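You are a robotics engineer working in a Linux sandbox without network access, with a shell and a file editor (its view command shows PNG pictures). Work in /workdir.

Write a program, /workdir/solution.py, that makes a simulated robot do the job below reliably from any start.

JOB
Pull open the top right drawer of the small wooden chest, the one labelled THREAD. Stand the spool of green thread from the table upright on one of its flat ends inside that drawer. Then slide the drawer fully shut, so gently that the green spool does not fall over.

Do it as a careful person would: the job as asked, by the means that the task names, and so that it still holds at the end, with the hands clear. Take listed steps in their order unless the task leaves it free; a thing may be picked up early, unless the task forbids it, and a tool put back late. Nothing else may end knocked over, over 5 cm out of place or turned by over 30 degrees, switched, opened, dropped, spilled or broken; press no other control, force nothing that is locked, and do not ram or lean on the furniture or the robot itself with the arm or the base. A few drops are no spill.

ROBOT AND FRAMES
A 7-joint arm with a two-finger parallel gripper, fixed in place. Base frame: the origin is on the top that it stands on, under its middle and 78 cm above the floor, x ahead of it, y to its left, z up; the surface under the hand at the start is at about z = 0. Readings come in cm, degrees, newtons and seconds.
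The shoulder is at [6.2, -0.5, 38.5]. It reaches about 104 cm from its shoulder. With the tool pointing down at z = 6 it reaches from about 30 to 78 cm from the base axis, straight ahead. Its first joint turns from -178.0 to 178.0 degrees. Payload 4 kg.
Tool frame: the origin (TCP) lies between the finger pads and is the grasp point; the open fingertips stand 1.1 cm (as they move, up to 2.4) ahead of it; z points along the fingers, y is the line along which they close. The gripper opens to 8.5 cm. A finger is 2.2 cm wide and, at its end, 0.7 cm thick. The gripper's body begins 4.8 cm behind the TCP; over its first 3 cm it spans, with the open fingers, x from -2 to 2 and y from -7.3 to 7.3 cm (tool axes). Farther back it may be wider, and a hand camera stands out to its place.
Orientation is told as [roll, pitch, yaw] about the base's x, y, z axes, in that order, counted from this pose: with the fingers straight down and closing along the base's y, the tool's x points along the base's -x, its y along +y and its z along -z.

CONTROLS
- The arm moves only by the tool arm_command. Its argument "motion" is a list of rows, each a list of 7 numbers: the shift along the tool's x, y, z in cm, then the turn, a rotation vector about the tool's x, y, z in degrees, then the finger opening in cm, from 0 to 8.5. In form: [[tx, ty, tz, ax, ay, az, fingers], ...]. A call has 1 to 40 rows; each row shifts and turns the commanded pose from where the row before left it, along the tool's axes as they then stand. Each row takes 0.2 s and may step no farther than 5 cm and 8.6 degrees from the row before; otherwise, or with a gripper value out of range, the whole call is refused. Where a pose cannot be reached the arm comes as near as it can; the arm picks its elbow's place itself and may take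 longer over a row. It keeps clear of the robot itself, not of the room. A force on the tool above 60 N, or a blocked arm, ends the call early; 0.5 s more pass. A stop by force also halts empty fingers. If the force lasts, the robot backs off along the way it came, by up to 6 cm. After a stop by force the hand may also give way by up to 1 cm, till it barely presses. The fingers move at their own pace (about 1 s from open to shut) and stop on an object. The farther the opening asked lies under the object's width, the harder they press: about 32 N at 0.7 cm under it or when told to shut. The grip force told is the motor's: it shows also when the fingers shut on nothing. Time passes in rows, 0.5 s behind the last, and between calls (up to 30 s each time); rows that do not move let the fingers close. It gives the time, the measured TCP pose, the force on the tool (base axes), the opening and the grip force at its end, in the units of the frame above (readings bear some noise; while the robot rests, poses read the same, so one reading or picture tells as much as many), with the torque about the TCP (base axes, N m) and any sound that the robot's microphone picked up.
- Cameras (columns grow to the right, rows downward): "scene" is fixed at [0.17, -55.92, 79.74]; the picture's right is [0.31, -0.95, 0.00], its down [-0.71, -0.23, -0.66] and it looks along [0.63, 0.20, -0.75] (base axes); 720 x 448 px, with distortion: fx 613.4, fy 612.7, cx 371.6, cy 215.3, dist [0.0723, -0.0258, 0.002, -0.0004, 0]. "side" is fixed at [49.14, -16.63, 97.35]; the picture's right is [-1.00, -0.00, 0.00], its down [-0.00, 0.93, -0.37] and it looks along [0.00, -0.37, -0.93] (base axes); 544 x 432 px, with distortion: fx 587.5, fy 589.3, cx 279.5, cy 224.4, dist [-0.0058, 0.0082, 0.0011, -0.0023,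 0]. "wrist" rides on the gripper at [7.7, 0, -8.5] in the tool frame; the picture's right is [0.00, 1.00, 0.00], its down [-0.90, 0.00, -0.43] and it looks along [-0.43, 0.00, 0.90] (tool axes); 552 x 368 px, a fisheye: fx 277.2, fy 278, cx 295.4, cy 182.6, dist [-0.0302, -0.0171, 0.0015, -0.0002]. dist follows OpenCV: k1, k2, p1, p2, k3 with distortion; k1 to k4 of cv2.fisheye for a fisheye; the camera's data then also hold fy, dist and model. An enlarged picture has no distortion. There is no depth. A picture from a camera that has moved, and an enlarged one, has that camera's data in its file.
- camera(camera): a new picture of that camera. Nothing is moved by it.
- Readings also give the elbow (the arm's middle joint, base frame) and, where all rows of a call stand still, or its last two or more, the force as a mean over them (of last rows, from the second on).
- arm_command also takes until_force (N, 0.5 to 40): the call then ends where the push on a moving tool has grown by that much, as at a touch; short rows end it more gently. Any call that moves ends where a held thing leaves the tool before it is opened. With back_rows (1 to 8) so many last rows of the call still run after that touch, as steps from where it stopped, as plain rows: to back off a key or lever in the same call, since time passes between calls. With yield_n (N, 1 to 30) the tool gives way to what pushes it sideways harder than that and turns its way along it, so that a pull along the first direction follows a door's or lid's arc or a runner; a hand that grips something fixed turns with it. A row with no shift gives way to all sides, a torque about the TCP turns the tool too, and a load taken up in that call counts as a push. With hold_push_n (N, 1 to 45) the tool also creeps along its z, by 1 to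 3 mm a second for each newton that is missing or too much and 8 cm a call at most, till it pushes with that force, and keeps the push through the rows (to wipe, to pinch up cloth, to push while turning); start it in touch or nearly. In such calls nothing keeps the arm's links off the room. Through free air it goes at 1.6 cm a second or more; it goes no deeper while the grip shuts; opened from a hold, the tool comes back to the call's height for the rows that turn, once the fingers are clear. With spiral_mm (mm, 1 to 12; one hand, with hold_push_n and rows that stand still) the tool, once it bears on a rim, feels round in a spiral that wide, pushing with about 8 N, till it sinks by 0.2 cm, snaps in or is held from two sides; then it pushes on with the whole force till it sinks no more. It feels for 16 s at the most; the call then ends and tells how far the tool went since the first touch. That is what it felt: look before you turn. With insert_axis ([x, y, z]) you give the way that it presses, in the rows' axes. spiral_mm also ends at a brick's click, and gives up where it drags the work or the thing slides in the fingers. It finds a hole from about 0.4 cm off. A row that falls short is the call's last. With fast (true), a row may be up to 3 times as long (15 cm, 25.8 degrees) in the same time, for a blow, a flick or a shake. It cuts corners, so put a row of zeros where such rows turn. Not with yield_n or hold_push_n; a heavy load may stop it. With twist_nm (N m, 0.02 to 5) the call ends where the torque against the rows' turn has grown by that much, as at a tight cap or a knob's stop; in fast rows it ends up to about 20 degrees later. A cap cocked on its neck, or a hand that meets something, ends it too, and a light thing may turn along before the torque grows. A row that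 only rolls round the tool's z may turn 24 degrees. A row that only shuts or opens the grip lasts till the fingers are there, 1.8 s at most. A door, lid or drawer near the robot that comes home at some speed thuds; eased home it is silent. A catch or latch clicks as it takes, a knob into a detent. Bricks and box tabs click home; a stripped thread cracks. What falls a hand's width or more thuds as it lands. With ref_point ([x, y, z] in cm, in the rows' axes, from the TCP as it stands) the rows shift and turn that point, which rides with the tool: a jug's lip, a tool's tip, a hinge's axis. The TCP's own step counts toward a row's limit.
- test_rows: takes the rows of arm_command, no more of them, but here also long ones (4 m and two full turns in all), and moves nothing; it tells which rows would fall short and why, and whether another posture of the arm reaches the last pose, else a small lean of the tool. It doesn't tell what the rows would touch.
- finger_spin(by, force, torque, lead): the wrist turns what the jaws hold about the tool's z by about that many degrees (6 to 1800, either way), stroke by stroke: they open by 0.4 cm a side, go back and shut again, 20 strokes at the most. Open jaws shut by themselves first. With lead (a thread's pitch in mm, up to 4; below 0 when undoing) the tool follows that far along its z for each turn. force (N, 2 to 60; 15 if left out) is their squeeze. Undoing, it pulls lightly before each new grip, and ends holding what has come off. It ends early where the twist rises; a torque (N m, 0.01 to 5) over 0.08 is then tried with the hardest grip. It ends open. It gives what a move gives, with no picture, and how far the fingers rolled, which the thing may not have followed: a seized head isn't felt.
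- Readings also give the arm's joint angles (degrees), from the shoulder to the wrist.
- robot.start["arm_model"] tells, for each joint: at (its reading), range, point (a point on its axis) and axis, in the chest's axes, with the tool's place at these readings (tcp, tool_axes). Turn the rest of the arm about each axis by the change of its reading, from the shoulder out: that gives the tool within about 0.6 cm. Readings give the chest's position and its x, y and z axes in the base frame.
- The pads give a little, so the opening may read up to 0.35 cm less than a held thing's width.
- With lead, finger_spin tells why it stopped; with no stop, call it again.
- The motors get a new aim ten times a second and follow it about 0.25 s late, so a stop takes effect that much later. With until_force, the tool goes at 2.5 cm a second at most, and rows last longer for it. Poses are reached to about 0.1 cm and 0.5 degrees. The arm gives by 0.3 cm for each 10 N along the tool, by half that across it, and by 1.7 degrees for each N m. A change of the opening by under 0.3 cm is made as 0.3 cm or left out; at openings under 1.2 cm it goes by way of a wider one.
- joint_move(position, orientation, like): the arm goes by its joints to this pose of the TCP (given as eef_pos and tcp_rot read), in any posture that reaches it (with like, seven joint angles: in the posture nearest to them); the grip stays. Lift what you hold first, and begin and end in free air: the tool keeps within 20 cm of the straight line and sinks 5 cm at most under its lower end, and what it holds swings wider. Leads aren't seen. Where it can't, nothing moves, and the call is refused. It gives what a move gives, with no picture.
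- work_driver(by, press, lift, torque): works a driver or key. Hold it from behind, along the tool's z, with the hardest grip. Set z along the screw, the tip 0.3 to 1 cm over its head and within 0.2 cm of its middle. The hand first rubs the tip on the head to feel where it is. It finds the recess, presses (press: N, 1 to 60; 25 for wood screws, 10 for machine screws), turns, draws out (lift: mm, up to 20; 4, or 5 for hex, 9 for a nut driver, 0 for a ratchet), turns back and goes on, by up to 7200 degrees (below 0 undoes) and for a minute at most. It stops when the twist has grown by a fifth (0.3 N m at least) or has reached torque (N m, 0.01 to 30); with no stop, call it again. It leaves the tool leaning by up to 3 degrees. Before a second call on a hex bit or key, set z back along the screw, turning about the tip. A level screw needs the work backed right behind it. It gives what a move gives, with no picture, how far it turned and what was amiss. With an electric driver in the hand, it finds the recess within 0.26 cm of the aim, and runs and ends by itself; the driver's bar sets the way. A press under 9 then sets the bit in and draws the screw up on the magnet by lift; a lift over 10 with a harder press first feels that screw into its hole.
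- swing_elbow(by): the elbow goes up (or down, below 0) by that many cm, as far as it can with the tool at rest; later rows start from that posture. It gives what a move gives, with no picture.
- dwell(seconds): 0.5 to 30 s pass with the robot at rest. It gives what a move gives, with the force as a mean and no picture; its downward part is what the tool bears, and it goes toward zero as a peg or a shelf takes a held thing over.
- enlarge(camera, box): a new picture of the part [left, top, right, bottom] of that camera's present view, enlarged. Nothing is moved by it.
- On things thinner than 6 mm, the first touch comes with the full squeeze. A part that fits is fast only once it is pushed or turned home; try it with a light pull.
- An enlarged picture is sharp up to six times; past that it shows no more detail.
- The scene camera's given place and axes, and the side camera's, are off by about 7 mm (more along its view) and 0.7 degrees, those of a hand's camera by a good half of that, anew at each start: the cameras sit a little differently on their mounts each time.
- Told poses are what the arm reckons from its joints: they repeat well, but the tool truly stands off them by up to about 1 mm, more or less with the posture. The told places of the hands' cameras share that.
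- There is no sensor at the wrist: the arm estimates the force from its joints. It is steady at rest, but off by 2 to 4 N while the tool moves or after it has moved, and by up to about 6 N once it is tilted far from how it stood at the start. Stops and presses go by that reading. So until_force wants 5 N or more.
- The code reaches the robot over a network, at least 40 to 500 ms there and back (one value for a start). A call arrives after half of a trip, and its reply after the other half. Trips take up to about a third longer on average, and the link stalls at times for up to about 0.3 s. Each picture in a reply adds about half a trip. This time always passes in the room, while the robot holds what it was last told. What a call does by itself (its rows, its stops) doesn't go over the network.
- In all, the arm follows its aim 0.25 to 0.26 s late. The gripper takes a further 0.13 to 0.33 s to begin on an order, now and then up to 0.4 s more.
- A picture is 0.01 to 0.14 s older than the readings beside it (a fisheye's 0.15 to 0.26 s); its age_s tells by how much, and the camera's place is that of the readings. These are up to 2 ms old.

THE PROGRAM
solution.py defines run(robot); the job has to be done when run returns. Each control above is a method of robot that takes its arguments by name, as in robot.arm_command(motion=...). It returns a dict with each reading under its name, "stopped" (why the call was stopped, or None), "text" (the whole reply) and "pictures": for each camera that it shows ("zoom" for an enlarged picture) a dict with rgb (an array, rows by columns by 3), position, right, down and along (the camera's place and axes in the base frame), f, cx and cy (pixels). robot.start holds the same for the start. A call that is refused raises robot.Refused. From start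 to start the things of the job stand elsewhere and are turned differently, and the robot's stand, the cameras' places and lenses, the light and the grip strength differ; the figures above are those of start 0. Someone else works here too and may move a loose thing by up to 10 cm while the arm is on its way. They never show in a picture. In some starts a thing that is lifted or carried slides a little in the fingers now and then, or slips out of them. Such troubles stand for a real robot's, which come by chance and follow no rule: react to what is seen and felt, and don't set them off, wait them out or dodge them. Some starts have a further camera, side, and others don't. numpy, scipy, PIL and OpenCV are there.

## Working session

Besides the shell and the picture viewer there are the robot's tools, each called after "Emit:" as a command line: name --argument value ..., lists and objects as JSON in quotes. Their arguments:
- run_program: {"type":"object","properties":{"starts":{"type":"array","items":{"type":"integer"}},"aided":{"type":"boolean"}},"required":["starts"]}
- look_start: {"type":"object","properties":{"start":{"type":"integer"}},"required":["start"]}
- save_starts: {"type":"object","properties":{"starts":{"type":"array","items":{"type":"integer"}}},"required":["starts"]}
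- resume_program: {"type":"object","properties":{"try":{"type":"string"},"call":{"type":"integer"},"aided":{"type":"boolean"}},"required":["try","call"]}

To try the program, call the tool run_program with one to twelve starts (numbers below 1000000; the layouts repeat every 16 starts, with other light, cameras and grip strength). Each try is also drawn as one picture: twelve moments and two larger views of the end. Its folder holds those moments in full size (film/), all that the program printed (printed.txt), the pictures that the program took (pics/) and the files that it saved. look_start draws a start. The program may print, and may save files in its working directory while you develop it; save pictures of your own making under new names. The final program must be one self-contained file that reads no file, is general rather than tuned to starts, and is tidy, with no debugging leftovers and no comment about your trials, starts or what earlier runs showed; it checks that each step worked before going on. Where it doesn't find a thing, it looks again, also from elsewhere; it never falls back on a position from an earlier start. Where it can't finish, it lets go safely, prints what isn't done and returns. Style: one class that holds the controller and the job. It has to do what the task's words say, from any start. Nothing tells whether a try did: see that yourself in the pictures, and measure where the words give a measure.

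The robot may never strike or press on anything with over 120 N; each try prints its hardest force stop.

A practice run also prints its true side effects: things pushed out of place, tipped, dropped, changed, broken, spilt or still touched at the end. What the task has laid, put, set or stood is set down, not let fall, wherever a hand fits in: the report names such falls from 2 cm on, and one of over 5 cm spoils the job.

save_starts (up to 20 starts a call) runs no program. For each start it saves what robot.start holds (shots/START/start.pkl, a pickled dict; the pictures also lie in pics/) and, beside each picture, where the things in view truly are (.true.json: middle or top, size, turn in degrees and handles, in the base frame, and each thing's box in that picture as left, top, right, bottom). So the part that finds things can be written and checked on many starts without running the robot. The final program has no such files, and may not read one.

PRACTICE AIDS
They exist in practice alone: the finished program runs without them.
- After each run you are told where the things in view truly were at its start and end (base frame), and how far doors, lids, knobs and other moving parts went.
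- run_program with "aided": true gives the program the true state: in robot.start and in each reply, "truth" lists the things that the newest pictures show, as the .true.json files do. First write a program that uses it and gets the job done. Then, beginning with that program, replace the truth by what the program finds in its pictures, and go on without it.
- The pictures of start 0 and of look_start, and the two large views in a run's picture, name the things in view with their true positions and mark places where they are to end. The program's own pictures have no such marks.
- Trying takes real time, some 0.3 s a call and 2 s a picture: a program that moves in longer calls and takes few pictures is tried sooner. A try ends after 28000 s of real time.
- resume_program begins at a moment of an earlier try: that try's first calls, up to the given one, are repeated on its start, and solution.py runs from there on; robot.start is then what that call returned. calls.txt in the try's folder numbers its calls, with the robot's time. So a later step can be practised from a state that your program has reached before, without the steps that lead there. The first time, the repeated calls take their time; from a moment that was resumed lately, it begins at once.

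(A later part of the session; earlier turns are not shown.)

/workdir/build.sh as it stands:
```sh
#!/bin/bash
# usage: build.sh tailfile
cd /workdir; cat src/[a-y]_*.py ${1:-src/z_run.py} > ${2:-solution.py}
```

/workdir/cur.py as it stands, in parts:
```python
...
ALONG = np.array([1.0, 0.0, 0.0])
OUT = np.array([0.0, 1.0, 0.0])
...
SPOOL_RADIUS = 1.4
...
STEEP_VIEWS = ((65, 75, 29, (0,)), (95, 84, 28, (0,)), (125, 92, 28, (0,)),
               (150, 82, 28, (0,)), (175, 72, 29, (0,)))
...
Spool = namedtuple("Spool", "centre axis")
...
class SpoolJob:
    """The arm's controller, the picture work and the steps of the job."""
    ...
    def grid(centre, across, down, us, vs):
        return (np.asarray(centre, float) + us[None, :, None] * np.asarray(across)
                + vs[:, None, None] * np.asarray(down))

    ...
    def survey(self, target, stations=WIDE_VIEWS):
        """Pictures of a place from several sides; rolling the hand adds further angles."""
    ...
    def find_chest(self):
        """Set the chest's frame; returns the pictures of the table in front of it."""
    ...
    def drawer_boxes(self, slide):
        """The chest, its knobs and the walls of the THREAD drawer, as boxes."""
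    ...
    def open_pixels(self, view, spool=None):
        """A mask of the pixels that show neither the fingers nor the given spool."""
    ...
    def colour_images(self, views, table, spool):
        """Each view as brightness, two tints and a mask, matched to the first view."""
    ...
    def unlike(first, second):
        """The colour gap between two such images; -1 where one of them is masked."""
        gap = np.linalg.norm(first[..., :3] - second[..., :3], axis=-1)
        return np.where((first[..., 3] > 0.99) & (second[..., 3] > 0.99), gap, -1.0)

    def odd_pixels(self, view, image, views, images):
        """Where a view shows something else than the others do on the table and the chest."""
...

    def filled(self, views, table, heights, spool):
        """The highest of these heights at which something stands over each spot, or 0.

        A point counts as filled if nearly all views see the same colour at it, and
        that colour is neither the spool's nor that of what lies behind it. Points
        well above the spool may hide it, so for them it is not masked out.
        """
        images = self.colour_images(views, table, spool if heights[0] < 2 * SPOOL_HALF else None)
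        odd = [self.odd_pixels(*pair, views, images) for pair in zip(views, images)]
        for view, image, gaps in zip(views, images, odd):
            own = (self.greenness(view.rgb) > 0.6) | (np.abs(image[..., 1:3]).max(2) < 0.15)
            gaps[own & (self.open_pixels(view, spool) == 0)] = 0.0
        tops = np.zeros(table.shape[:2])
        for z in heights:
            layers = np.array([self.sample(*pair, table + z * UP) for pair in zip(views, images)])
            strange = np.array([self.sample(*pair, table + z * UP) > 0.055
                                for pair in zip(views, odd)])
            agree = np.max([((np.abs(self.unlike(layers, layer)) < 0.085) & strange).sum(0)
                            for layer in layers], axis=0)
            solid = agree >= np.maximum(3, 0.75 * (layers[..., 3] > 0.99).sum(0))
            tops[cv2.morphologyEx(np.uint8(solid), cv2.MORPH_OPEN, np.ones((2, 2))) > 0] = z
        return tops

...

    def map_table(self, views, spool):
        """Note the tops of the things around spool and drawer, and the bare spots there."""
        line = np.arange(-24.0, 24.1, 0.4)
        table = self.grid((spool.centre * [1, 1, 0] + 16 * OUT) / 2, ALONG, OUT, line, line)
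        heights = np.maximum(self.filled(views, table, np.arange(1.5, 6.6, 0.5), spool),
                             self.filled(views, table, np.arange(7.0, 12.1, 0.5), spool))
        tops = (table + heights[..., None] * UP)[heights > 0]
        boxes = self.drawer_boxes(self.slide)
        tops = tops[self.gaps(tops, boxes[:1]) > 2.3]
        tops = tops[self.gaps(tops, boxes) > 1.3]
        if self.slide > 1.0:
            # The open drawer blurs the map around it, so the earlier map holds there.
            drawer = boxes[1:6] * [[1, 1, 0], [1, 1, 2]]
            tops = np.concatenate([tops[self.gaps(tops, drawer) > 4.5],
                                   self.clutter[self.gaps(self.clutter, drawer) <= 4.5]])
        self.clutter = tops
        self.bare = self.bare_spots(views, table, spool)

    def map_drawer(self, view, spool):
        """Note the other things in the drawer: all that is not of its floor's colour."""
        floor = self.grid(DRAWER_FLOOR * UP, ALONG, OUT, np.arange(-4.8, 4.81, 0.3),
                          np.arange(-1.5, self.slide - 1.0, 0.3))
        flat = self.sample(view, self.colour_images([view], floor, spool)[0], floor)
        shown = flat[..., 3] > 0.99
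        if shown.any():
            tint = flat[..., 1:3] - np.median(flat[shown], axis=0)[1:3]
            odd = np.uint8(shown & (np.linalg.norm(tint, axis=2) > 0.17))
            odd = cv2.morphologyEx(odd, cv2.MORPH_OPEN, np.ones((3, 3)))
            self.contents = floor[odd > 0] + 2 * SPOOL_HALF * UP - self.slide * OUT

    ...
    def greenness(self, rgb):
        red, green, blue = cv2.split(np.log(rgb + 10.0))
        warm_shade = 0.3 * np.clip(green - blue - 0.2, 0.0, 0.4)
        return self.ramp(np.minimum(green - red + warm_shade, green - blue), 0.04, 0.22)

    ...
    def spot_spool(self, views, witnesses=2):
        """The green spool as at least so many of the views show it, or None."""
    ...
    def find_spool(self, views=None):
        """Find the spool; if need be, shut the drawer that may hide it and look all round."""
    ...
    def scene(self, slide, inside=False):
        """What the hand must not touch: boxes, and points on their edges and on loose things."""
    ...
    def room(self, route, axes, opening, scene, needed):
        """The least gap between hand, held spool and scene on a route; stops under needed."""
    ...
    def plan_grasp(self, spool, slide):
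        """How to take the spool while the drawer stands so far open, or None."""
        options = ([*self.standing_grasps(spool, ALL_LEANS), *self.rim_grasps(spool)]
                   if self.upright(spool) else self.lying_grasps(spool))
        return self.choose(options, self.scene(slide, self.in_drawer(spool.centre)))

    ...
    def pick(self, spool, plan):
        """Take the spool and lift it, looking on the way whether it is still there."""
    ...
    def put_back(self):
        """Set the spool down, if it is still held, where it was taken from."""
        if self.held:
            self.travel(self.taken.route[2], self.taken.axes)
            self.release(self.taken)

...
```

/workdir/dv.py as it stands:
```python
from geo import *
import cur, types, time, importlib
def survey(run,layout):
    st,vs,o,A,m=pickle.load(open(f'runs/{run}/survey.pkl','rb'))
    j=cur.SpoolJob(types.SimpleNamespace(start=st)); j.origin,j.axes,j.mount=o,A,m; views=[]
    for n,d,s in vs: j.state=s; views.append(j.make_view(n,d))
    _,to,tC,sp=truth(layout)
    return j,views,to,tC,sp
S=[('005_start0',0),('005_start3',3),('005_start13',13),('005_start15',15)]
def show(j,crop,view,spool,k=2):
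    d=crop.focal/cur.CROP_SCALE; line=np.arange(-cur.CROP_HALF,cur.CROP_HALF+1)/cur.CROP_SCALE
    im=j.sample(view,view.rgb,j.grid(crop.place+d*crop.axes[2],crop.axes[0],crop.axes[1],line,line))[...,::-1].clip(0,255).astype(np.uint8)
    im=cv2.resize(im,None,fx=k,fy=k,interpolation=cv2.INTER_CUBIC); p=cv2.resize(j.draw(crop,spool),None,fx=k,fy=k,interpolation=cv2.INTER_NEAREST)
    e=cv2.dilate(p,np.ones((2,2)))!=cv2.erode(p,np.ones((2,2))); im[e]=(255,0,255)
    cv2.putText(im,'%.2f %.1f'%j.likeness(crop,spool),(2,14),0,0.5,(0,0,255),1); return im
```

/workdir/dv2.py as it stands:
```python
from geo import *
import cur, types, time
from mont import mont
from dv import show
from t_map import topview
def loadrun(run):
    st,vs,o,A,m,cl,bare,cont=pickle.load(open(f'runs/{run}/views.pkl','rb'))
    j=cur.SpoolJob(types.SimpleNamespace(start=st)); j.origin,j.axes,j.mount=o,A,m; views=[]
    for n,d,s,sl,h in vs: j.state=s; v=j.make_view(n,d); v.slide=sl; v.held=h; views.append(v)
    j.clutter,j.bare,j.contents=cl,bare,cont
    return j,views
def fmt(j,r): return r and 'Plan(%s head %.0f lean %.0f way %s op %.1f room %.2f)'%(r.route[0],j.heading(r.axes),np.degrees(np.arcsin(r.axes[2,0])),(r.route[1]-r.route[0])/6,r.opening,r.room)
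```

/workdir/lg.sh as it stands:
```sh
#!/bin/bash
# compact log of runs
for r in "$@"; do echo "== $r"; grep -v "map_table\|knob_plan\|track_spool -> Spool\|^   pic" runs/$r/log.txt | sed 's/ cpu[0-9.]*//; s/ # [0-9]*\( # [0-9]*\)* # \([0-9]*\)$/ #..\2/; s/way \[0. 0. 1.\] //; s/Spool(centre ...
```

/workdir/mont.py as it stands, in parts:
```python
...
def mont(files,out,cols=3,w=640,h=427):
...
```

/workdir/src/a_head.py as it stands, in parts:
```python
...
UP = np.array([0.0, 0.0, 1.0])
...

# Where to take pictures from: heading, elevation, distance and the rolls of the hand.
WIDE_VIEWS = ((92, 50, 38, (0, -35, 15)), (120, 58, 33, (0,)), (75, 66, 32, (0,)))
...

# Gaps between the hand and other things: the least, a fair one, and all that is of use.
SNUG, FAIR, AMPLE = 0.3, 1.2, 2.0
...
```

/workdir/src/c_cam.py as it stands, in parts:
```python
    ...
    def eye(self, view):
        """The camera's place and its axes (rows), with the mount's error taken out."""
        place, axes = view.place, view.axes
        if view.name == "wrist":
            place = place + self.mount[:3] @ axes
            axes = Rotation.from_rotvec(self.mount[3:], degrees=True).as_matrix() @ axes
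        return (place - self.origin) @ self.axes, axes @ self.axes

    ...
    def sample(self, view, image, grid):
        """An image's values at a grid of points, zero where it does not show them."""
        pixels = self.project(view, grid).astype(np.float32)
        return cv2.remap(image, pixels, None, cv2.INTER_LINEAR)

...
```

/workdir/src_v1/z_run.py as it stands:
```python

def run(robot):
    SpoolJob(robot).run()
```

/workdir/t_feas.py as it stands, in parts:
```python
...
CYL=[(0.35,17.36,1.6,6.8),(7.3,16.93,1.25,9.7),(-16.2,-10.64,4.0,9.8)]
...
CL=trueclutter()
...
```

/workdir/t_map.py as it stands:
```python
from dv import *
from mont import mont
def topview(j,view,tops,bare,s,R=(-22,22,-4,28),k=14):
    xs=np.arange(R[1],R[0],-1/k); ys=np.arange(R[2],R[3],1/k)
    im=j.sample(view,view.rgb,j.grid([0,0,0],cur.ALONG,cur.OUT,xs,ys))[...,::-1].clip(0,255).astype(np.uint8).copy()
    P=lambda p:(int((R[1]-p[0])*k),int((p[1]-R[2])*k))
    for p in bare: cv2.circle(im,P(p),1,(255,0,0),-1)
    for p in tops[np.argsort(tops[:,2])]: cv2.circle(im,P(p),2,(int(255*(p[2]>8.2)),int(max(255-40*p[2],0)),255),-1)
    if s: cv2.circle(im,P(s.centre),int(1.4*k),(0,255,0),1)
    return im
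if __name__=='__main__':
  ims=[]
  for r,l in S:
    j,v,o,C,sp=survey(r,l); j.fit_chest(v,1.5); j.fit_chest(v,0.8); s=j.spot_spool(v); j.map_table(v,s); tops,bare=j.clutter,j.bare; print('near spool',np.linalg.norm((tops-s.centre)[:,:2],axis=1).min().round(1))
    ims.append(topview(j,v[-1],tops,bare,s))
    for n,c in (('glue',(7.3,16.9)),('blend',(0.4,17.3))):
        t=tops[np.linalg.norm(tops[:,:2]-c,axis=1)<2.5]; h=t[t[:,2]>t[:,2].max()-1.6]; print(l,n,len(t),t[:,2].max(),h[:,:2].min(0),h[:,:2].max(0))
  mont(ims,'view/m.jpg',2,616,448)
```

```bash
cd /workdir && python3 - <<'E'
def sub(f,a,b):
    s=open(f).read(); assert s.count(a)==1,(f,a,s.count(a)); open(f,'w').write(s.replace(a,b))
sub('src/e_room.py','''    def map_table(self, views, spool):''','''    def skyline(self, views, table, spool):
        """How high things stand over each spot of the table."""
        return np.maximum(self.filled(views, table, np.arange(1.5, 6.6, 0.5), spool),
                          self.filled(views, table, np.arange(7.0, 12.1, 0.5), spool))

    def map_table(self, views, spool):''')
sub('src/e_room.py','''        heights = np.maximum(self.filled(views, table, np.arange(1.5, 6.6, 0.5), spool),
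                             self.filled(views, table, np.arange(7.0, 12.1, 0.5), spool))
''','''        heights = self.skyline(views, table, spool)
''')
sub('src/e_room.py','''    def map_drawer(self, view, spool):''','''    def trim_map(self, views, spool):
        """Take off the map, near the spool, what steep pictures show to be free."""
        line = np.arange(-35, 36) * 0.4
        table = self.grid(spool.centre * [1, 1, 0], ALONG, OUT, line, line)
        heights = self.skyline(views, table, spool)
        cols, rows = np.int32(np.round((self.clutter - table[0, 0])[:, :2] / 0.4)).T
        near = (np.minimum(rows, cols) >= 0) & (np.maximum(rows, cols) < len(line))
        self.clutter[near, 2] = np.minimum(self.clutter[near, 2], heights[rows[near], cols[near]])
        self.clutter = self.clutter[self.clutter[:, 2] > 0]

    def map_drawer(self, view, spool):''')
E
cat > dev3.py <<'E'

def run(robot):
    import pickle
    j=SpoolJob(robot); views=[]; lk=j.look
    def look(*a):
        v=lk(*a); views.append((v.name,v.data,{k:x for k,x in v.state.items() if k not in('pictures','arm_model')},j.slide,None)); return v
    j.look=look
    vs=j.find_chest(); s=j.find_spool(vs)
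    if s.centre[1]<5:
        j.pick(s,j.plan_grasp(s,0)); j.put_back(); n=len(views); s=j.find_spool(); print('wide from',n)
    print(s,len(views)); j.survey(s.centre,STEEP_VIEWS); print(len(views),np.round(j.state['joint angles']))
    pickle.dump((robot.start,views,j.origin,j.axes,j.mount,j.clutter,j.bare,j.contents),open('views.pkl','wb'))
E
./build.sh dev3.py; ./build.sh empty.py cur.py
```

```text
(no output)
```

Emit:
run_program --starts '[28,15]'

```text
start 28: the program ran to its end; ended at 119 s after 60 calls; force stops 0; side effects: none; picture: runs/010_start28/film.png
truly, at the start (base frame, cm): thread drawer middle [-1.3, -82.9, 9.1], slid to 0.0 (shut 0.0, open 10.5); thread spool middle [-1.3, -69.1, 2.2], turned 165.0 degrees; black birthday card middle [-18.4, -42.5, 0.6], its own corners [[-13.6, -40.3, 0.6], [-21.6, -38.3, 0.6], [-23.2, -44.7, 0.6], [-15.2, -46.7, 0.6]], 100% lying open; left clip middle [-9.9, -31.6, 4.2], turned to 62.0 degrees (shut 0.0, open 95.0); right clip middle [-19.5, -27.8, 3.6], turned to 96.0 degrees (shut 0.0, open 95.0); champagne powder tub middle [-14.6, -29.7, 2.7], turned 158.0 degrees; buttons tub left clip middle [-37.4, -47.3, 4.1], turned to -0.0 degrees (shut 0.0, open 95.0); buttons tub lid middle [-40.3, -50.2, 3.9], turned -135.0 degrees; green dandelion panel middle [-2.8, -49.6, 0.7], its own corners [[3.8, -47.8, 0.7], [-2.0, -42.8, 0.7], [-9.4, -51.5, 0.7], [-3.6, -56.5, 0.7]], 100% lying open; flower mug sticker middle [-1.7, -46.7, 0.8], turned 135.0 degrees; floral paper panel middle [-2.6, -49.6, 0.7], its own corners [[5.5, -47.5, 0.6], [-2.4, -41.3, 0.6], [-10.6, -51.8, 0.7], [-2.8, -58.0, 0.7]], 100% lying open; white tape roll middle [-29.3, -60.5, 0.7], turned 135.0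 degrees; white card layer middle [-4.3, -56.4, 0.6], its own corners [[3.9, -53.0, 0.7], [-5.5, -47.7, 0.6], [-12.4, -59.8, 0.6], [-3.0, -65.2, 0.6]], 100% lying open; buttons clip tub middle [-40.3, -50.2, 2.1], turned -135.0 degrees; buttons tub right clip middle [-43.2, -53.1, 4.1], turned to -0.0 degrees (shut 0.0, open 95.0); pink tape roll middle [-23.0, -66.8, 0.7], turned 135.0 degrees
truly, at the end (base frame, cm): thread drawer middle [-1.3, -82.9, 9.1], slid to 0.0 (shut 0.0, open 10.5); thread spool middle [-1.3, -69.1, 2.2], turned 164.0 degrees; white card layer middle [-4.3, -56.4, 0.6], its own corners [[3.9, -53.0, 0.7], [-5.5, -47.7, 0.6], [-12.4, -59.8, 0.6], [-3.0, -65.2, 0.6]], 100% lying open; green dandelion panel middle [-2.8, -49.6, 0.7], its own corners [[3.8, -47.8, 0.7], [-2.0, -42.8, 0.7], [-9.4, -51.5, 0.7], [-3.6, -56.5, 0.7]], 100% lying open; floral paper panel middle [-2.6, -49.6, 0.7], its own corners [[5.5, -47.5, 0.6], [-2.4, -41.3, 0.6], [-10.6, -51.8, 0.7], [-2.8, -58.0, 0.7]], 100% lying open; pen pot middle [-16.3, -75.0, 4.9], turned 135.0 degrees; flower mug sticker middle [-1.7, -46.7, 0.8], turned 135.0 degrees; pink tape roll middle [-23.0, -66.8, 0.7], turned 135.0 degrees; black birthday card middle [-18.4, -42.5, 0.6], its own corners [[-13.6, -40.3, 0.6], [-21.6, -38.3, 0.6], [-23.2, -44.7, 0.6], [-15.2, -46.7, 0.6]], 100% lying open; puffball stamp middle [7.0, -47.0, 0.8], turned 135.0 degrees; white tape roll middle [-29.3, -60.5, 0.7], turned 135.0 degrees; spare drawer middle [-1.3, -82.9, 2.5], slid to 0.0 (shut 0.0, open 10.5); wish stamp middle [12.4, -51.4, 0.8], turned 135.0 degrees; ink blending tool middle [15.2, -66.8, 3.4], turned 135.0 degrees; clear stamp sheet middle [11.2, -47.7, 0.6], turned 159.0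 degrees; second dandelion stamp middle [11.2, -43.7, 0.8], turned 135.0 degrees
truly, parts that move: thread drawer slides from 0 (shut) to 105 (open) mm: 0 at the start, 0 to 0 on the way, 0 at the end; left clip turns from 0 (shut) to 95 (open) degrees: 62 at the start, 62 to 62 on the way, 62 at the end; right clip turns from 0 (shut) to 95 (open) degrees: 96 at the start, 96 to 96 on the way, 96 at the end; buttons tub left clip turns from 0 (shut) to 95 (open) degrees: -0 at the start, -0 to -0 on the way, -0 at the end; buttons tub right clip turns from 0 (shut) to 95 (open) degrees: -0 at the start, -0 to -0 on the way, -0 at the end; spare drawer slides from 0 (shut) to 105 (open) mm: 0 at the start, 0 to 0 on the way, 0 at the end; clips drawer slides from 0 (shut) to 105 (open) mm: 0 at the start, 0 to 0 on the way, 0 at the end
wide from 10
Spool(centre=array([-9.87914368,  4.012127  ,  2.15      ]), axis=array([0., 0., 1.])) 15
20 [-133.   52.  -29.   84.   -9.   36.   74.]

start 15: the program ran to its end; ended at 47 s after 26 calls; force stops 0; side effects: none; picture: runs/010_start15/film.png
truly, at the start (base frame, cm): thread drawer middle [59.6, 42.7, 9.1], slid to 0.0 (shut 0.0, open 10.5); thread spool middle [41.7, 52.5, 2.2], turned -116.0 degrees; white card layer middle [42.9, 21.9, 0.6], its own corners [[34.7, 25.2, 0.7], [37.6, 14.8, 0.6], [51.1, 18.5, 0.6], [48.2, 28.9, 0.6]], 100% lying open; green dandelion panel middle [37.1, 18.1, 0.7], its own corners [[31.1, 21.5, 0.7], [31.7, 13.9, 0.7], [43.1, 14.7, 0.7], [42.5, 22.4, 0.7]], 100% lying open; floral paper panel middle [36.9, 18.3, 0.7], its own corners [[29.7, 22.5, 0.6], [30.9, 12.5, 0.6], [44.1, 14.1, 0.7], [43.0, 24.0, 0.7]], 100% lying open; flower mug sticker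 middle [34.2, 16.8, 0.8], turned -90.0 degrees; black birthday card middle [43.1, 2.0, 0.6], its own corners [[38.1, 3.8, 0.6], [42.4, -3.2, 0.6], [48.0, 0.3, 0.6], [43.7, 7.3, 0.6]], 100% lying open; left clip middle [29.3, 0.3, 4.2], turned to 62.0 degrees (shut 0.0, open 95.0); pen pot middle [64.5, 26.5, 4.9], turned -90.0 degrees; pink tape roll middle [63.5, 16.0, 0.7], turned -90.0 degrees; puffball stamp middle [28.3, 23.2, 0.8], turned -90.0 degrees; white tape roll middle [63.5, 7.0, 0.7], turned -90.0 degrees; champagne powder tub middle [31.4, -4.3, 2.7], turned -67.0 degrees; clear stamp sheet middle [25.8, 26.7, 0.6], turned -66.0 degrees; big dandelion stamp middle [22.9, 21.9, 0.8], turned -90.0 degrees; wish stamp middle [27.6, 30.1, 0.8], turned -90.0 degrees
truly, at the end (base frame, cm): thread drawer middle [59.6, 42.7, 9.1], slid to 0.0 (shut 0.0, open 10.5); thread spool middle [41.7, 52.5, 2.2], turned -116.0 degrees; ink blending tool middle [36.5, 43.0, 3.4], turned -90.0 degrees; glue stick middle [37.0, 50.0, 4.9], turned -90.0 degrees; sage ink lid middle [27.0, 38.5, 1.3], turned -85.0 degrees; sage ink pad middle [27.0, 38.5, 0.8], turned -85.0 degrees; coral ink lid middle [27.0, 50.0, 1.3], turned -94.0 degrees; coral ink pad middle [27.0, 50.0, 0.8], turned -94.0 degrees; spare drawer middle [59.6, 42.7, 2.5], slid to 0.0 (shut 0.0, open 10.5); wish stamp middle [27.6, 30.1, 0.8], turned -90.0 degrees; clips drawer middle [59.6, 55.5, 9.1], slid to 0.0 (shut 0.0, open 10.5); white card layer middle [42.9, 21.9, 0.6], its own corners [[34.7, 25.2, 0.7], [37.6, 14.8, 0.6], [51.1, 18.5, 0.6], [48.2, 28.9, 0.6]], 100% lying open; clear stamp sheet middle [25.8, 26.7, 0.6], turned -66.0 degrees; puffball stamp middle [28.3, 23.2, 0.8],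 turned -90.0 degrees; tags drawer middle [59.6, 55.5, 2.5], slid to 0.0 (shut 0.0, open 10.5); floral paper panel middle [36.9, 18.3, 0.7], its own corners [[29.7, 22.5, 0.6], [30.9, 12.5, 0.6], [44.1, 14.1, 0.7], [43.0, 24.0, 0.7]], 100% lying open
truly, parts that move: thread drawer slides from 0 (shut) to 105 (open) mm: 0 at the start, 0 to 0 on the way, 0 at the end; left clip turns from 0 (shut) to 95 (open) degrees: 62 at the start, 62 to 62 on the way, 62 at the end; clips drawer slides from 0 (shut) to 105 (open) mm: 0 at the start, 0 to 0 on the way, 0 at the end; tags drawer slides from 0 (shut) to 105 (open) mm: 0 at the start, 0 to 0 on the way, 0 at the end; spare drawer slides from 0 (shut) to 105 (open) mm: 0 at the start, 0 to 0 on the way, 0 at the end
Spool(centre=array([ 9.85229136, 12.11207677,  2.15      ]), axis=array([0., 0., 1.])) 6
11 [  2.  53. -56. 109.  61.  22.  -6.]
```

```bash
cd /workdir && cat > t_steep.py <<'E'
from dv2 import *
from t_feas import CYL
import sys
ims=[]
for run,R in (('010_start28',(-26,6,-18,12)),('010_start15',(-8,24,0,30))):
    j,v=loadrun(run); s=j.spot_spool(v[-10:-5]); print([ (j.eye(x)[0]).round() for x in v[-5:]])
    for k in range(2):
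        if k: j.trim_map(v[-5:],s)
        im=topview(j,v[-3],j.clutter,j.bare[:0],s,R=R,k=14)
        for x,y,r,h in CYL: cv2.circle(im,(int((R[1]-x)*14),int((y-R[2])*14)),int(r*14),(255,255,0),1)
        ims.append(im); print(fmt(j,j.plan_grasp(s,0)))
mont(ims,'view/m.jpg',2,448,420)
E
python3 t_steep.py
```

```text
[array([-7., 11., 31.]), array([-11.,   7.,  31.]), array([-10.,   3.,  31.]), array([-14.,   6.,  30.]), array([-19.,   5.,  30.])]
Plan([-9.84  4.36  4.32] head 84 lean 40 way [0. 0. 1.] op 4.3 room 1.72)
Plan([-9.86  4.2   4.42] head 84 lean 20 way [0. 0. 1.] op 5.0 room 1.91)
[array([13., 19., 30.]), array([10., 15., 30.]), array([10., 11., 30.]), array([ 6., 14., 30.]), array([ 1., 13., 29.])]
Plan([ 9.84 12.    4.44] head -94 lean 12 way [0. 0. 1.] op 5.0 room 1.96)
Plan([ 9.84 12.    4.44] head -94 lean 12 way [0. 0. 1.] op 5.0 room 2.00)
```

View /workdir/view/m.jpg

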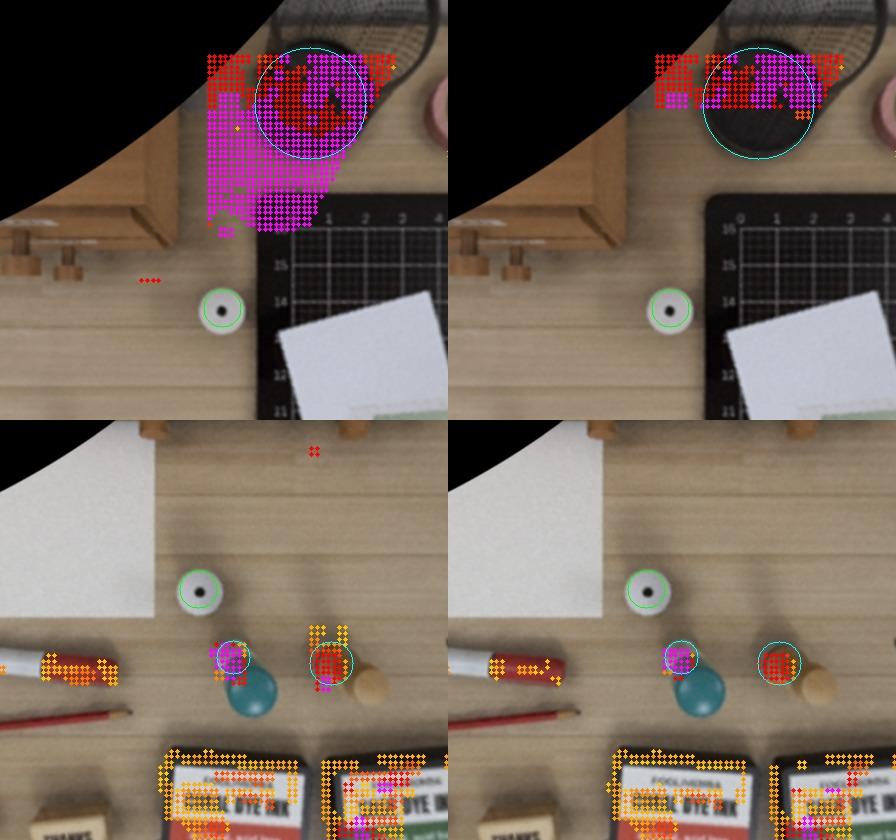

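```bash
cd /workdir && cp src_v1/c_cam.py src/c_cam.py && cp src_v1/e_room.py src/e_room.py && python3 - <<'E'
def sub(f,a,b):
    s=open(f).read(); assert s.count(a)==1,(f,a,s.count(a)); open(f,'w').write(s.replace(a,b))
s=open('src/a_head.py').read(); i=s.index('# Where to take pictures from'); k=s.index('# Gaps between the hand'); open('src/a_head.py','w').write(s[:i]+s[k:])
s=open('src/e_room.py').read(); i=s.index('    def filled('); k=s.index('    def map_drawer(')
new='''    def wood_colour(self, views, table, spool):
        """The colour of the table top, as the first view shows it."""
        images = self.colour_images(views, table, spool)
        flats = np.array([self.sample(*pair, table) for pair in zip(views, images)])
        tint = flats[..., 1] + flats[..., 2]
        warm = (flats[..., 3] > 0.99) & (tint > 0.15) & (tint < 0.45) & (table[..., 1] > 2)
        return np.median(flats[warm], axis=0) if warm.any() else np.zeros(4)

    def skyline(self, views, table, spool, wood):
        """How high things stand over each spot of the table.

        A point counts as filled if nearly all views see the same colour at it, and
        that colour is neither the spool's nor that of what lies behind it. Points
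        well above the spool may hide it, so for them it is not masked out. Nothing
        floats: over a point through which the table is seen, only wood is believed.
        """
        tops = np.zeros(table.shape[:2])
        hollow = np.zeros(table.shape[:2], bool)
        for heights, masked in ((np.arange(0.0, 6.6, 0.5), spool), (np.arange(7.0, 12.1, 0.5), None)):
            images = self.colour_images(views, table, masked)
            odd = [self.odd_pixels(*pair, views, images) for pair in zip(views, images)]
            for view, image, gaps in zip(views, images, odd):
                own = (self.greenness(view.rgb) > 0.6) | (np.abs(image[..., 1:3]).max(2) < 0.15)
                gaps[own & (self.open_pixels(view, spool) == 0)] = 0.0
            for z in heights:
                layers = np.array([self.sample(*pair, table + z * UP) for pair in zip(views, images)])
                strange = np.array([self.sample(*pair, table + z * UP) > 0.055
                                    for pair in zip(views, odd)])
                agree = np.max([((np.abs(self.unlike(layers, layer)) < 0.085) & strange).sum(0)
                                for layer in layers], axis=0)
                most = np.maximum(3, 0.75 * (layers[..., 3] > 0.99).sum(0))
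                warm = (layers[..., 1] + layers[..., 2] > wood[1] + wood[2]).sum(0) >= most
                solid = np.uint8((agree >= most) & (warm | ~hollow) & (z > 1.0))
                tops[cv2.morphologyEx(solid, cv2.MORPH_OPEN, np.ones((2, 2))) > 0] = z
                hollow |= ((np.abs(self.unlike(layers, wood)) < 0.14) & ~strange).sum(0) >= most
        return tops

    def bare_spots(self, views, table, spool, wood):
        """Spots in front of the chest with plain table wood all round them."""
        images = self.colour_images(views, table, spool)
        flats = np.array([self.sample(*pair, table) for pair in zip(views, images)])
        votes = (np.abs(self.unlike(flats, wood)) < 0.14).sum(0)
        bare = np.uint8(votes >= np.maximum(2, 0.5 * (flats[..., 3] > 0.99).sum(0)))
        bare = cv2.erode(bare, cv2.getStructuringElement(cv2.MORPH_ELLIPSE, (13, 13)),
                         borderValue=0)
        return table[::4, ::4][(bare > 0)[::4, ::4] & (table[::4, ::4, 1] > 4)]

    def map_table(self, views, spool):
        """Note the tops of the things around spool and drawer, and the bare spots there."""
        line = np.arange(-24.0, 24.1, 0.4)
        table = self.grid((spool.centre * [1, 1, 0] + 16 * OUT) / 2, ALONG, OUT, line, line)
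        wood = self.wood_colour(views, table, spool)
        heights = self.skyline(views, table, spool, wood)
        tops = (table + heights[..., None] * UP)[heights > 0]
        boxes = self.drawer_boxes(self.slide)
        tops = tops[self.gaps(tops, boxes[:1]) > 2.3]
        tops = tops[self.gaps(tops, boxes) > 1.3]
        if self.slide > 1.0:
            # The open drawer blurs the map around it, so the earlier map holds there.
            drawer = boxes[1:6] * [[1, 1, 0], [1, 1, 2]]
            tops = np.concatenate([tops[self.gaps(tops, drawer) > 4.5],
                                   self.clutter[self.gaps(self.clutter, drawer) <= 4.5]])
        self.clutter = tops
        self.bare = self.bare_spots(views, table, spool, wood)

'''
open('src/e_room.py','w').write(s[:i]+new+s[k:])
E
./build.sh empty.py cur.py
cat > t_steep.py <<'E'
from dv2 import *
from t_feas import CYL
import sys
ims=[]
for run,R,a,b in (('009_start28',(-26,12,-16,22),8,13),('010_start28',(-26,12,-16,22),0,6),('010_start15',(-20,18,-14,24),0,6),('009_start25',(-26,12,-16,22),0,6),('008_start21',(-20,18,-14,24),0,6),('009_start30',(-26,12,-16,22),0,6)):
    j,v=loadrun(run); v=[x for x in v[a:b] if x.name=='wrist']; s=j.spot_spool(v); j.map_table(v,s)
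    im=topview(j,v[-1],j.clutter,j.bare[:0],s,R=R,k=11)
    for x,y,r,h in CYL:
        cv2.circle(im,(int((R[1]-x)*11),int((y-R[2])*11)),int(r*11),(255,255,0),1)
    ims.append(im); print(run,s.centre,[j.clutter[np.hypot(*(j.clutter[:,:2]-c[:2]).T)<c[2],2].max(initial=0) for c in CYL],fmt(j,j.plan_grasp(s,0)))
mont(ims,'view/m.jpg',3,418,418)
E
python3 t_steep.py; grep plan_grasp runs/009_start31/log.txt runs/007_start15/log.txt | head -3
```

```text
009_start28 [-9.47 -5.43  2.15] [np.float64(8.0), np.float64(11.0), np.float64(12.0)] None
010_start28 [-9.87  4.03  2.15] [np.float64(8.0), np.float64(10.5), np.float64(12.0)] Plan([-9.85  4.21  4.42] head 84 lean 20 way [0. 0. 1.] op 5.0 room 1.90)
010_start15 [ 9.85 12.11  2.15] [np.float64(9.0), np.float64(11.0), np.float64(12.0)] Plan([ 9.84 12.    4.44] head -94 lean 12 way [0. 0. 1.] op 5.0 room 1.96)
009_start25 [-10.8    6.06   2.15] [np.float64(9.0), np.float64(11.0), np.float64(12.0)] Plan([-10.82   6.25   4.42] head 95 lean 20 way [0. 0. 1.] op 5.0 room 1.95)
008_start21 [10.13  9.91  2.15] [np.float64(8.5), np.float64(11.0), np.float64(12.0)] Plan([10.02  9.96  4.44] head 156 lean 12 way [-0.19  0.09  0.98] op 5.0 room 1.31)
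009_start30 [-3.03 11.36  2.15] [np.float64(9.0), np.float64(11.0), np.float64(12.0)] Plan([-3.2  11.27  4.42] head -152 lean 20 way [0. 0. 1.] op 5.0 room 2.00)
runs/009_start31/log.txt:27s plan_grasp -> Plan([ 9.83 12.04  4.44] head -94 lean 12 way [0. 0. 1.] op 5.0 room 2.00)  cpu0.7
runs/009_start31/log.txt:27s plan_grasp -> None  cpu0.6 # 6
runs/009_start31/log.txt:110s plan_grasp -> Plan([-8.14 17.06  4.42] head -161 lean 20 way [0. 0. 1.] op 5.0 room 2.00)  cpu0.1
```

View /workdir/view/m.jpg

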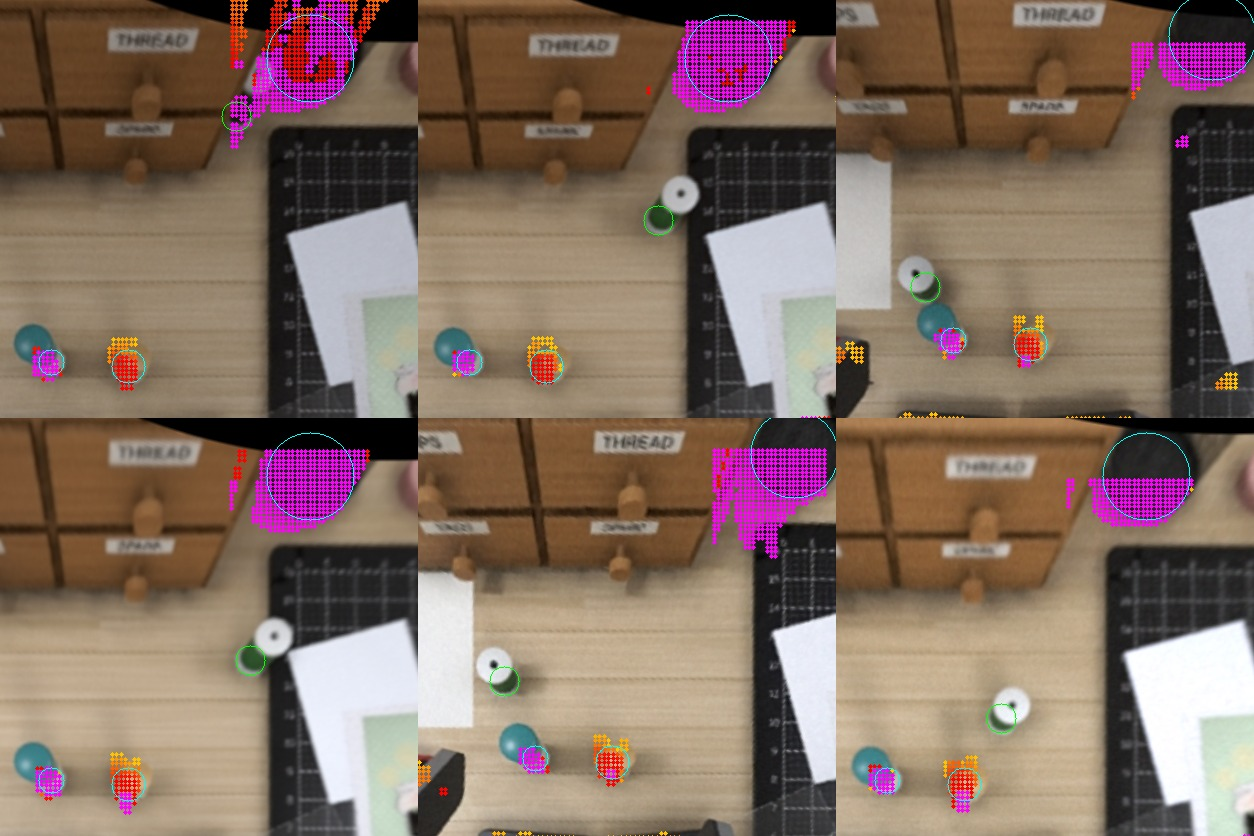

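```bash
cd /workdir && for r in 009_start17 009_start25 009_start39 009_start31; do ./lg.sh $r | grep -v "plan_grasp\|unflip\|touch_down\|map_drawer\|find_chest\|push_home\|until_force': 6\|'step': 0.15" | cut -c1-110; done
```

```text
== 009_start17
26s measure_slide -> True 0.00
26s spot_spool -> ([-10.15, 15.32, 2.15]), ([0., 0., 1.])) 
52s measure_slide -> True 9.75 # 7
71s track_spool -> None 
76s pick -> False #..16
94s spot_spool -> ([-8.55, 8.27, 2.15]), ([0., 0., 1.])) 
124s still_held -> True ([-1.17, 0. , 1.82]), ([ 0.64, 0. , -0.77]))
124s pick -> True 
124s plan_in_drawer -> None 
124s plan_on_table -> Plan([-9.34 16.88 4.3 ] head -167 lean 40 op 4.1 room 2.00) # 21
129s still_held -> True ([-1.17, -0. , 1.77]), ([ 0.64, 0. , -0.77]))
149s release -> [-9.06 16.91 2.2 ] #..27
172s spot_spool -> ([-8.91, 16.95, 2.15]), ([0., 0., 1.])) 
197s still_held -> True ([-0.75, -0. , 2.19]), ([ 0.34, -0. , -0.94]))
197s pick -> True 
197s plan_in_drawer -> Plan([-0.01 4.99 12.16] head 102 lean 20 op 4.2 room 0.93) # 32
204s still_held -> True ([-0.75, -0. , 2.19]), ([ 0.34, -0. , -0.94]))
220s release -> [0.05 4.95 9.93] #..38
239s spot_spool -> ([0.1 , 5.01, 9.85]), ([0., 0., 1.])) 
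268s measure_slide -> True 0.01
== 009_start25
21s measure_slide -> True 0.02
21s spot_spool -> ([-10.8 , 6.06, 2.15]), ([0., 0., 1.])) 
50s still_held -> True ([-0.64, 0. , 2.19]), ([ 0.34, -0. , -0.94]))
50s pick -> True 
50s plan_on_table -> Plan([-8.56 15.97 4.43] head 72 lean 20 op 4.2 room 1.98) # 10
54s still_held -> True ([-0.64, 0. , 2.19]), ([ 0.34, -0. , -0.94]))
74s release -> [-8.59 15.8 2.14] #..15
89s spot_spool -> ([-8.6 , 15.77, 2.15]), ([0., 0., 1.])) 
113s measure_slide -> True 9.88 # 17
128s track_spool -> None 
132s pick -> False #..25
150s spot_spool -> ([-5.24, 20.71, 2.15]), ([0., 0., 1.])) 
181s measure_slide -> True 0.00 #..31
198s spot_spool -> ([-5.22, 20.73, 2.15]), ([0., 0., 1.])) 
224s measure_slide -> True 10.02 # 33
252s still_held -> True ([-0.58, 0. , 2.21]), ([ 0.34, 0. , -0.94]))
252s pick -> True 
252s plan_in_drawer -> Plan([-0.03 5.43 12.12] head 101 lean 20 op 4.2 room 0.91) # 38
258s still_held -> True ([-0.58, 0. , 2.21]), ([ 0.34, 0. , -0.94]))
275s release -> [0.06 5.23 9.89] #..44
294s spot_spool -> ([-0.03, 5.23, 9.85]), ([0., 0., 1.])) 
324s measure_slide -> True 0.00
== 009_start39
30s measure_slide -> True 0.00
30s spot_spool -> ([-7.7 , 8.18, 2.15]), ([0., 0., 1.])) 
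45s track_spool -> None 
48s pick -> False #..12
62s spot_spool -> ([-9.54, 2.61, 2.15]), ([0., 0., 1.])) 
90s still_held -> True ([-1.12, 0. , 1.84]), ([ 0.64, -0. , -0.77]))
90s pick -> True 
90s plan_on_table -> Plan([-9.65 16.02 4.28] head 103 lean 40 op 4.1 room 2.00) # 17
93s still_held -> True ([-1.12, 0. , 1.84]), ([ 0.64, -0. , -0.77]))
112s release -> [-9.53 15.65 2.24] #..22
126s spot_spool -> ([-9.64, 15.66, 2.15]), ([0., 0., 1.])) 
149s measure_slide -> True 9.83 # 24
174s still_held -> True ([-0.72, 0. , 2.3 ]), ([ 0.34, 0. , -0.94]))
174s pick -> True 
174s plan_in_drawer -> Plan([-0.05 4.33 12.25] head 118 lean 20 op 4.1 room 1.03) # 29
178s still_held -> True ([-0.72, 0. , 2.35]), ([ 0.34, 0. , -0.94]))
194s release -> [0. 4.14 9.7 ] #..35
211s spot_spool -> ([0. , 4.2 , 9.85]), ([0., 0., 1.])) 
239s measure_slide -> True 0.00
== 009_start31
27s measure_slide -> True 0.00
27s spot_spool -> ([ 9.84, 12.16, 2.15]), ([0., 0., 1.])) 
63s still_held -> True ([-0.4 , 0. , 2.19]), ([ 0.21, -0.01, -0.98]))
63s pick -> True 
63s plan_on_table -> Plan([-7.86 17.34 4.38] head 64 lean 12 op 4.2 room 1.96) # 10
72s still_held -> True ([-0.3 , -0. , 2.14]), ([ 0.21, -0.01, -0.98]))
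92s release -> [-7.87 17.16 2.27] #..15
110s spot_spool -> ([-7.96, 17.12, 2.15]), ([0., 0., 1.])) 
135s measure_slide -> True 9.93 # 17
165s still_held -> True ([-0.31, -0. , 2.1 ]), ([ 0.21, 0. , -0.98]))
165s pick -> True 
165s plan_in_drawer -> Plan([-0.03 5.27 11.96] head 105 lean 12 op 4.2 room 0.95) # 22
172s still_held -> True ([-0.31, -0. , 2.1 ]), ([ 0.21, 0. , -0.98]))
188s release -> [ 0.1 5.11 10.08] #..28
211s spot_spool -> ([-0.03, 5.07, 9.85]), ([0., 0., 1.])) 
240s measure_slide -> True 0.01
```

```bash
cd /workdir && python3 - <<'E'
def sub(f,a,b):
    s=open(f).read(); assert s.count(a)==1,(f,a,s.count(a)); open(f,'w').write(s.replace(a,b))
sub('src/e_room.py','''        tops = tops[self.gaps(tops, boxes[:1]) > 2.3]
''','''        tops = tops[np.linalg.norm((tops - spool.centre)[:, :2], axis=1) > SPOOL_RADIUS + 0.8]
        tops = tops[self.gaps(tops, boxes[:1]) > 2.3]
''')
sub('src/e_room.py','''hollow |= ((np.abs(self.unlike(layers, wood)) < 0.14)''','''hollow |= ((np.abs(self.unlike(layers, wood)) < 0.18)''')
E
./build.sh empty.py cur.py
cat > t_feas2.py <<'E'
from t_feas import *
def prep(run):
    j,v=loadrun(run); v=[x for x in v[:6] if x.name=='wrist']; s=j.spot_spool(v); j.map_table(v,s); return j,s
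def two(a):
    x,y=a; s=cur.Spool(np.array([x,y,2.15]),cur.UP)
    gap=min(np.hypot(*(CL[:,:2]-[x,y]).T).min()+.2,j.gaps(np.array([[x,y,3.]]),j.drawer_boxes(0))[0])-1.4
    if gap<1.3 or np.hypot(x-s0.centre[0],y-s0.centre[1])>10.2: return '    '
    j.clutter=C0[np.hypot(*(C0[:,:2]-[x,y]).T)>2.2]
    p=j.plan_grasp(s,0)
    if p is None: return '   X'
    j.clutter=CL; t=j.room(p.route,p.axes,p.opening,j.scene(0),-1)
    return '   .' if p.room>1.15 and t>0.8 else '%s%.1f'%('!' if t<0.1 else '*' if p.opening<4 else ' ',p.room)
for run in sys.argv[1:]:
    j,s0=prep(run); C0=j.clutter
    xs=np.arange(round(s0.centre[0])+9.5,max(s0.centre[0]-10.5,-11.6),-1.5); ys=np.arange(round(s0.centre[1])-9.5,s0.centre[1]+10,1.5)
    with mp.Pool() as P: r=P.map(two,[(x,y) for y in ys for x in xs],4)
    print(run,s0.centre,sum(a=='   X' for a in r),'of',sum(a!='    ' for a in r)); print('    ',''.join('%4d'%round(x+.01*np.sign(x)) for x in xs))
    for y,row in zip(ys,np.array(r).reshape(len(ys),-1)): 
        if ''.join(row).strip(' .'): print('%4.1f'%y,''.join(row))
E
time python3 t_feas2.py 010_start15 008_start21 007_start29 010_start28
```

```text
010_start15 [ 9.85 12.11  2.15] 0 of 99
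       20  18  17  15  14  12  11   9   8   6   5   3   2   0
 2.5                             *0.4   .                    
14.5                    .   . 0.7                            
20.5                    .   .   .   .   . 0.7*0.7            
008_start21 [10.13  9.91  2.15] 1 of 97
       20  18  17  15  14  12  11   9   8   6   5   3   2   0
 3.5        .   X                *0.9   .   . 0.8            
 5.0        .*1.0*1.0 1.0 0.9   .   .   .   .   .   .   .    
 8.0    .   .   .   .   .   .   . 1.7   .   .   .   .   .    
 9.5    .   .   .   .   .   . 1.2   .   .   .   . 1.5   .   .
11.0    .   .   .   . 1.0!0.9 0.8   . 1.5 1.4 1.4 1.3   .   .
12.5    .   .   . 1.1   . 0.6 0.3!0.3!0.4 0.8!0.9   . 1.3    
14.0                . 0.7 0.3*0.7            !0.7!0.6        
15.5                    . 0.3                                
17.0                  0.5*0.7                                
18.5                    .*0.9                                
007_start29 [ 4.31 12.45  2.15] 0 of 97
       14  12  11   9   8   6   5   3   2   0  -2  -3  -5  -6
 2.5                      1.0 0.5                            
 4.0                .   .   . 0.5   .                        
10.0    . 1.6   .   .   .   . 1.5   .   .   .   .   .   .    
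11.5    .   .   .   .   .   . 1.2   .   .   .   .   .   .    
13.0    .   .   .   . 1.6 1.5   .   .   .   .   .   .   .    
14.5    .   . 0.6                                   .   .    
20.5            .   .   . 0.8*0.5                            
010_start28 [-9.87  4.03  2.15] 2 of 64
       -1  -2  -4  -5  -7  -8 -10 -11
-5.5                            X   X
-4.0                         *0.3*0.6
-2.5                         *0.5*1.1
-1.0                         *1.0   .
real	2m55.634s
user	5m15.311s
sys	0m0.987s
```

```bash
cd /workdir && cat > t3.py <<'E'
from t_feas import *
j,v=loadrun('008_start21'); v=v[:6]; s=j.spot_spool(v); j.map_table(v,s); C0=j.clutter
a=np.radians(np.arange(0,360,10))
def cyl(x,y,r,h): return np.concatenate([np.c_[x+q*np.cos(a),y+q*np.sin(a),np.full(36,h)] for q in (r,r/2)])
T={'glue':cyl(7.3,16.93,1.25,9.7),'blend':np.r_[cyl(.35,17.36,1.6,2.2),cyl(.35,17.36,1.15,6.8)]}
for x,y in ((12,11),(10.5,11),(9,12.5),(7.5,12.5),(4.5,12.5),(3,14),(1.5,14)):
    s=cur.Spool(np.array([x,y,2.15]),cur.UP); j.clutter=C0[np.hypot(*(C0[:,:2]-[x,y]).T)>2.2]; p=j.plan_grasp(s,0); out=[]
    for n,c in T.items(): j.clutter=c; out.append((n,round(j.room(p.route,p.axes,p.opening,j.scene(0),-1),2)))
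    print(x,y,fmt(j,p),out)
for run in ('008_start21','008_start22','008_start23','009_start17','009_start25','009_start26','009_start27','009_start30','009_start31','009_start39','007_start29','008_start18'):
    j,v=loadrun(run); v=v[:6]; s=j.spot_spool(v); j.map_table(v,s); o=[]
    for c,h in (((7.3,16.93),9.0),((.35,17.36),6.3)):
        t=j.clutter[(np.hypot(*(j.clutter[:,:2]-c).T)<3)&(j.clutter[:,2]>=h)][:,:2]-c
        o.append(np.r_[t.min(0,initial=9),t.max(0,initial=-9)].round(1))
    print(run,*o)
E
python3 t3.py
```

```text
12 11 Plan([11.81 11.03  4.42] head 172 lean 20 way [0. 0. 1.] op 5.0 room 0.88) [('glue', np.float64(0.2)), ('blend', np.float64(2.44))]
10.5 11 Plan([10.41 11.07  4.44] head 142 lean 12 way [0. 0. 1.] op 5.0 room 0.78) [('glue', np.float64(0.6)), ('blend', np.float64(4.02))]
9 12.5 Plan([ 8.99 12.61  4.44] head 97 lean 12 way [0. 0. 1.] op 5.0 room 0.33) [('glue', np.float64(0.07)), ('blend', np.float64(3.22))]
7.5 12.5 Plan([ 7.49 12.61  4.44] head 96 lean 12 way [0. 0. 1.] op 5.0 room 0.37) [('glue', np.float64(0.0)), ('blend', np.float64(2.82))]
4.5 12.5 Plan([ 4.31 12.53  4.42] head 170 lean 20 way [0. 0. 1.] op 5.0 room 0.86) [('glue', np.float64(0.25)), ('blend', np.float64(0.62))]
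3 14 Plan([ 2.91 14.07  4.44] head 140 lean 12 way [-0.16  0.13  0.98] op 5.0 room 0.55) [('glue', np.float64(0.0)), ('blend', np.float64(0.4))]
1.5 14 Plan([ 1.5  14.    5.75] head 91 lean 0 way [0. 0. 1.] op 3.9 room 1.31) [('glue', np.float64(0.59)), ('blend', np.float64(1.01))]
008_start21 [-0.2 -0.4  1.4  0.8] [-0.5 -0.4  1.1  2. ]
008_start22 [-0.4 -0.9  1.6  0.7] [-0.7 -0.5  0.9  1.9]
008_start23 [-0.4 -0.8  1.2  1.2] [-0.6 -0.5  1.   1.9]
009_start17 [-0.4 -0.9  1.2  1.5] [-0.6 -0.5  1.   2.3]
009_start25 [-0.3 -1.1  1.3  1.3] [-0.6 -0.3  1.   2.5]
009_start26 [-0.4 -1.   1.2  1.4] [-0.6 -0.6  1.   2.6]
009_start27 [-0.7 -1.1  1.3  0.9] [-0.5 -0.7  1.1  1.7]
009_start30 [-0.4 -0.9  1.6  1.1] [-0.7 -0.5  0.9  2.3]
009_start31 [-0.4 -0.5  1.6  1.1] [-0.6 -0.5  1.   1.9]
009_start39 [-0.8 -0.8  1.2  1.6] [-0.6 -0.5  1.   1.9]
007_start29 [-0.7 -0.7  1.3  1.7] [-0.6 -0.3  1.4  2.5]
008_start18 [-0.5 -0.7  1.5  1.3] [-0.3 -0.4  0.9  2. ]
```

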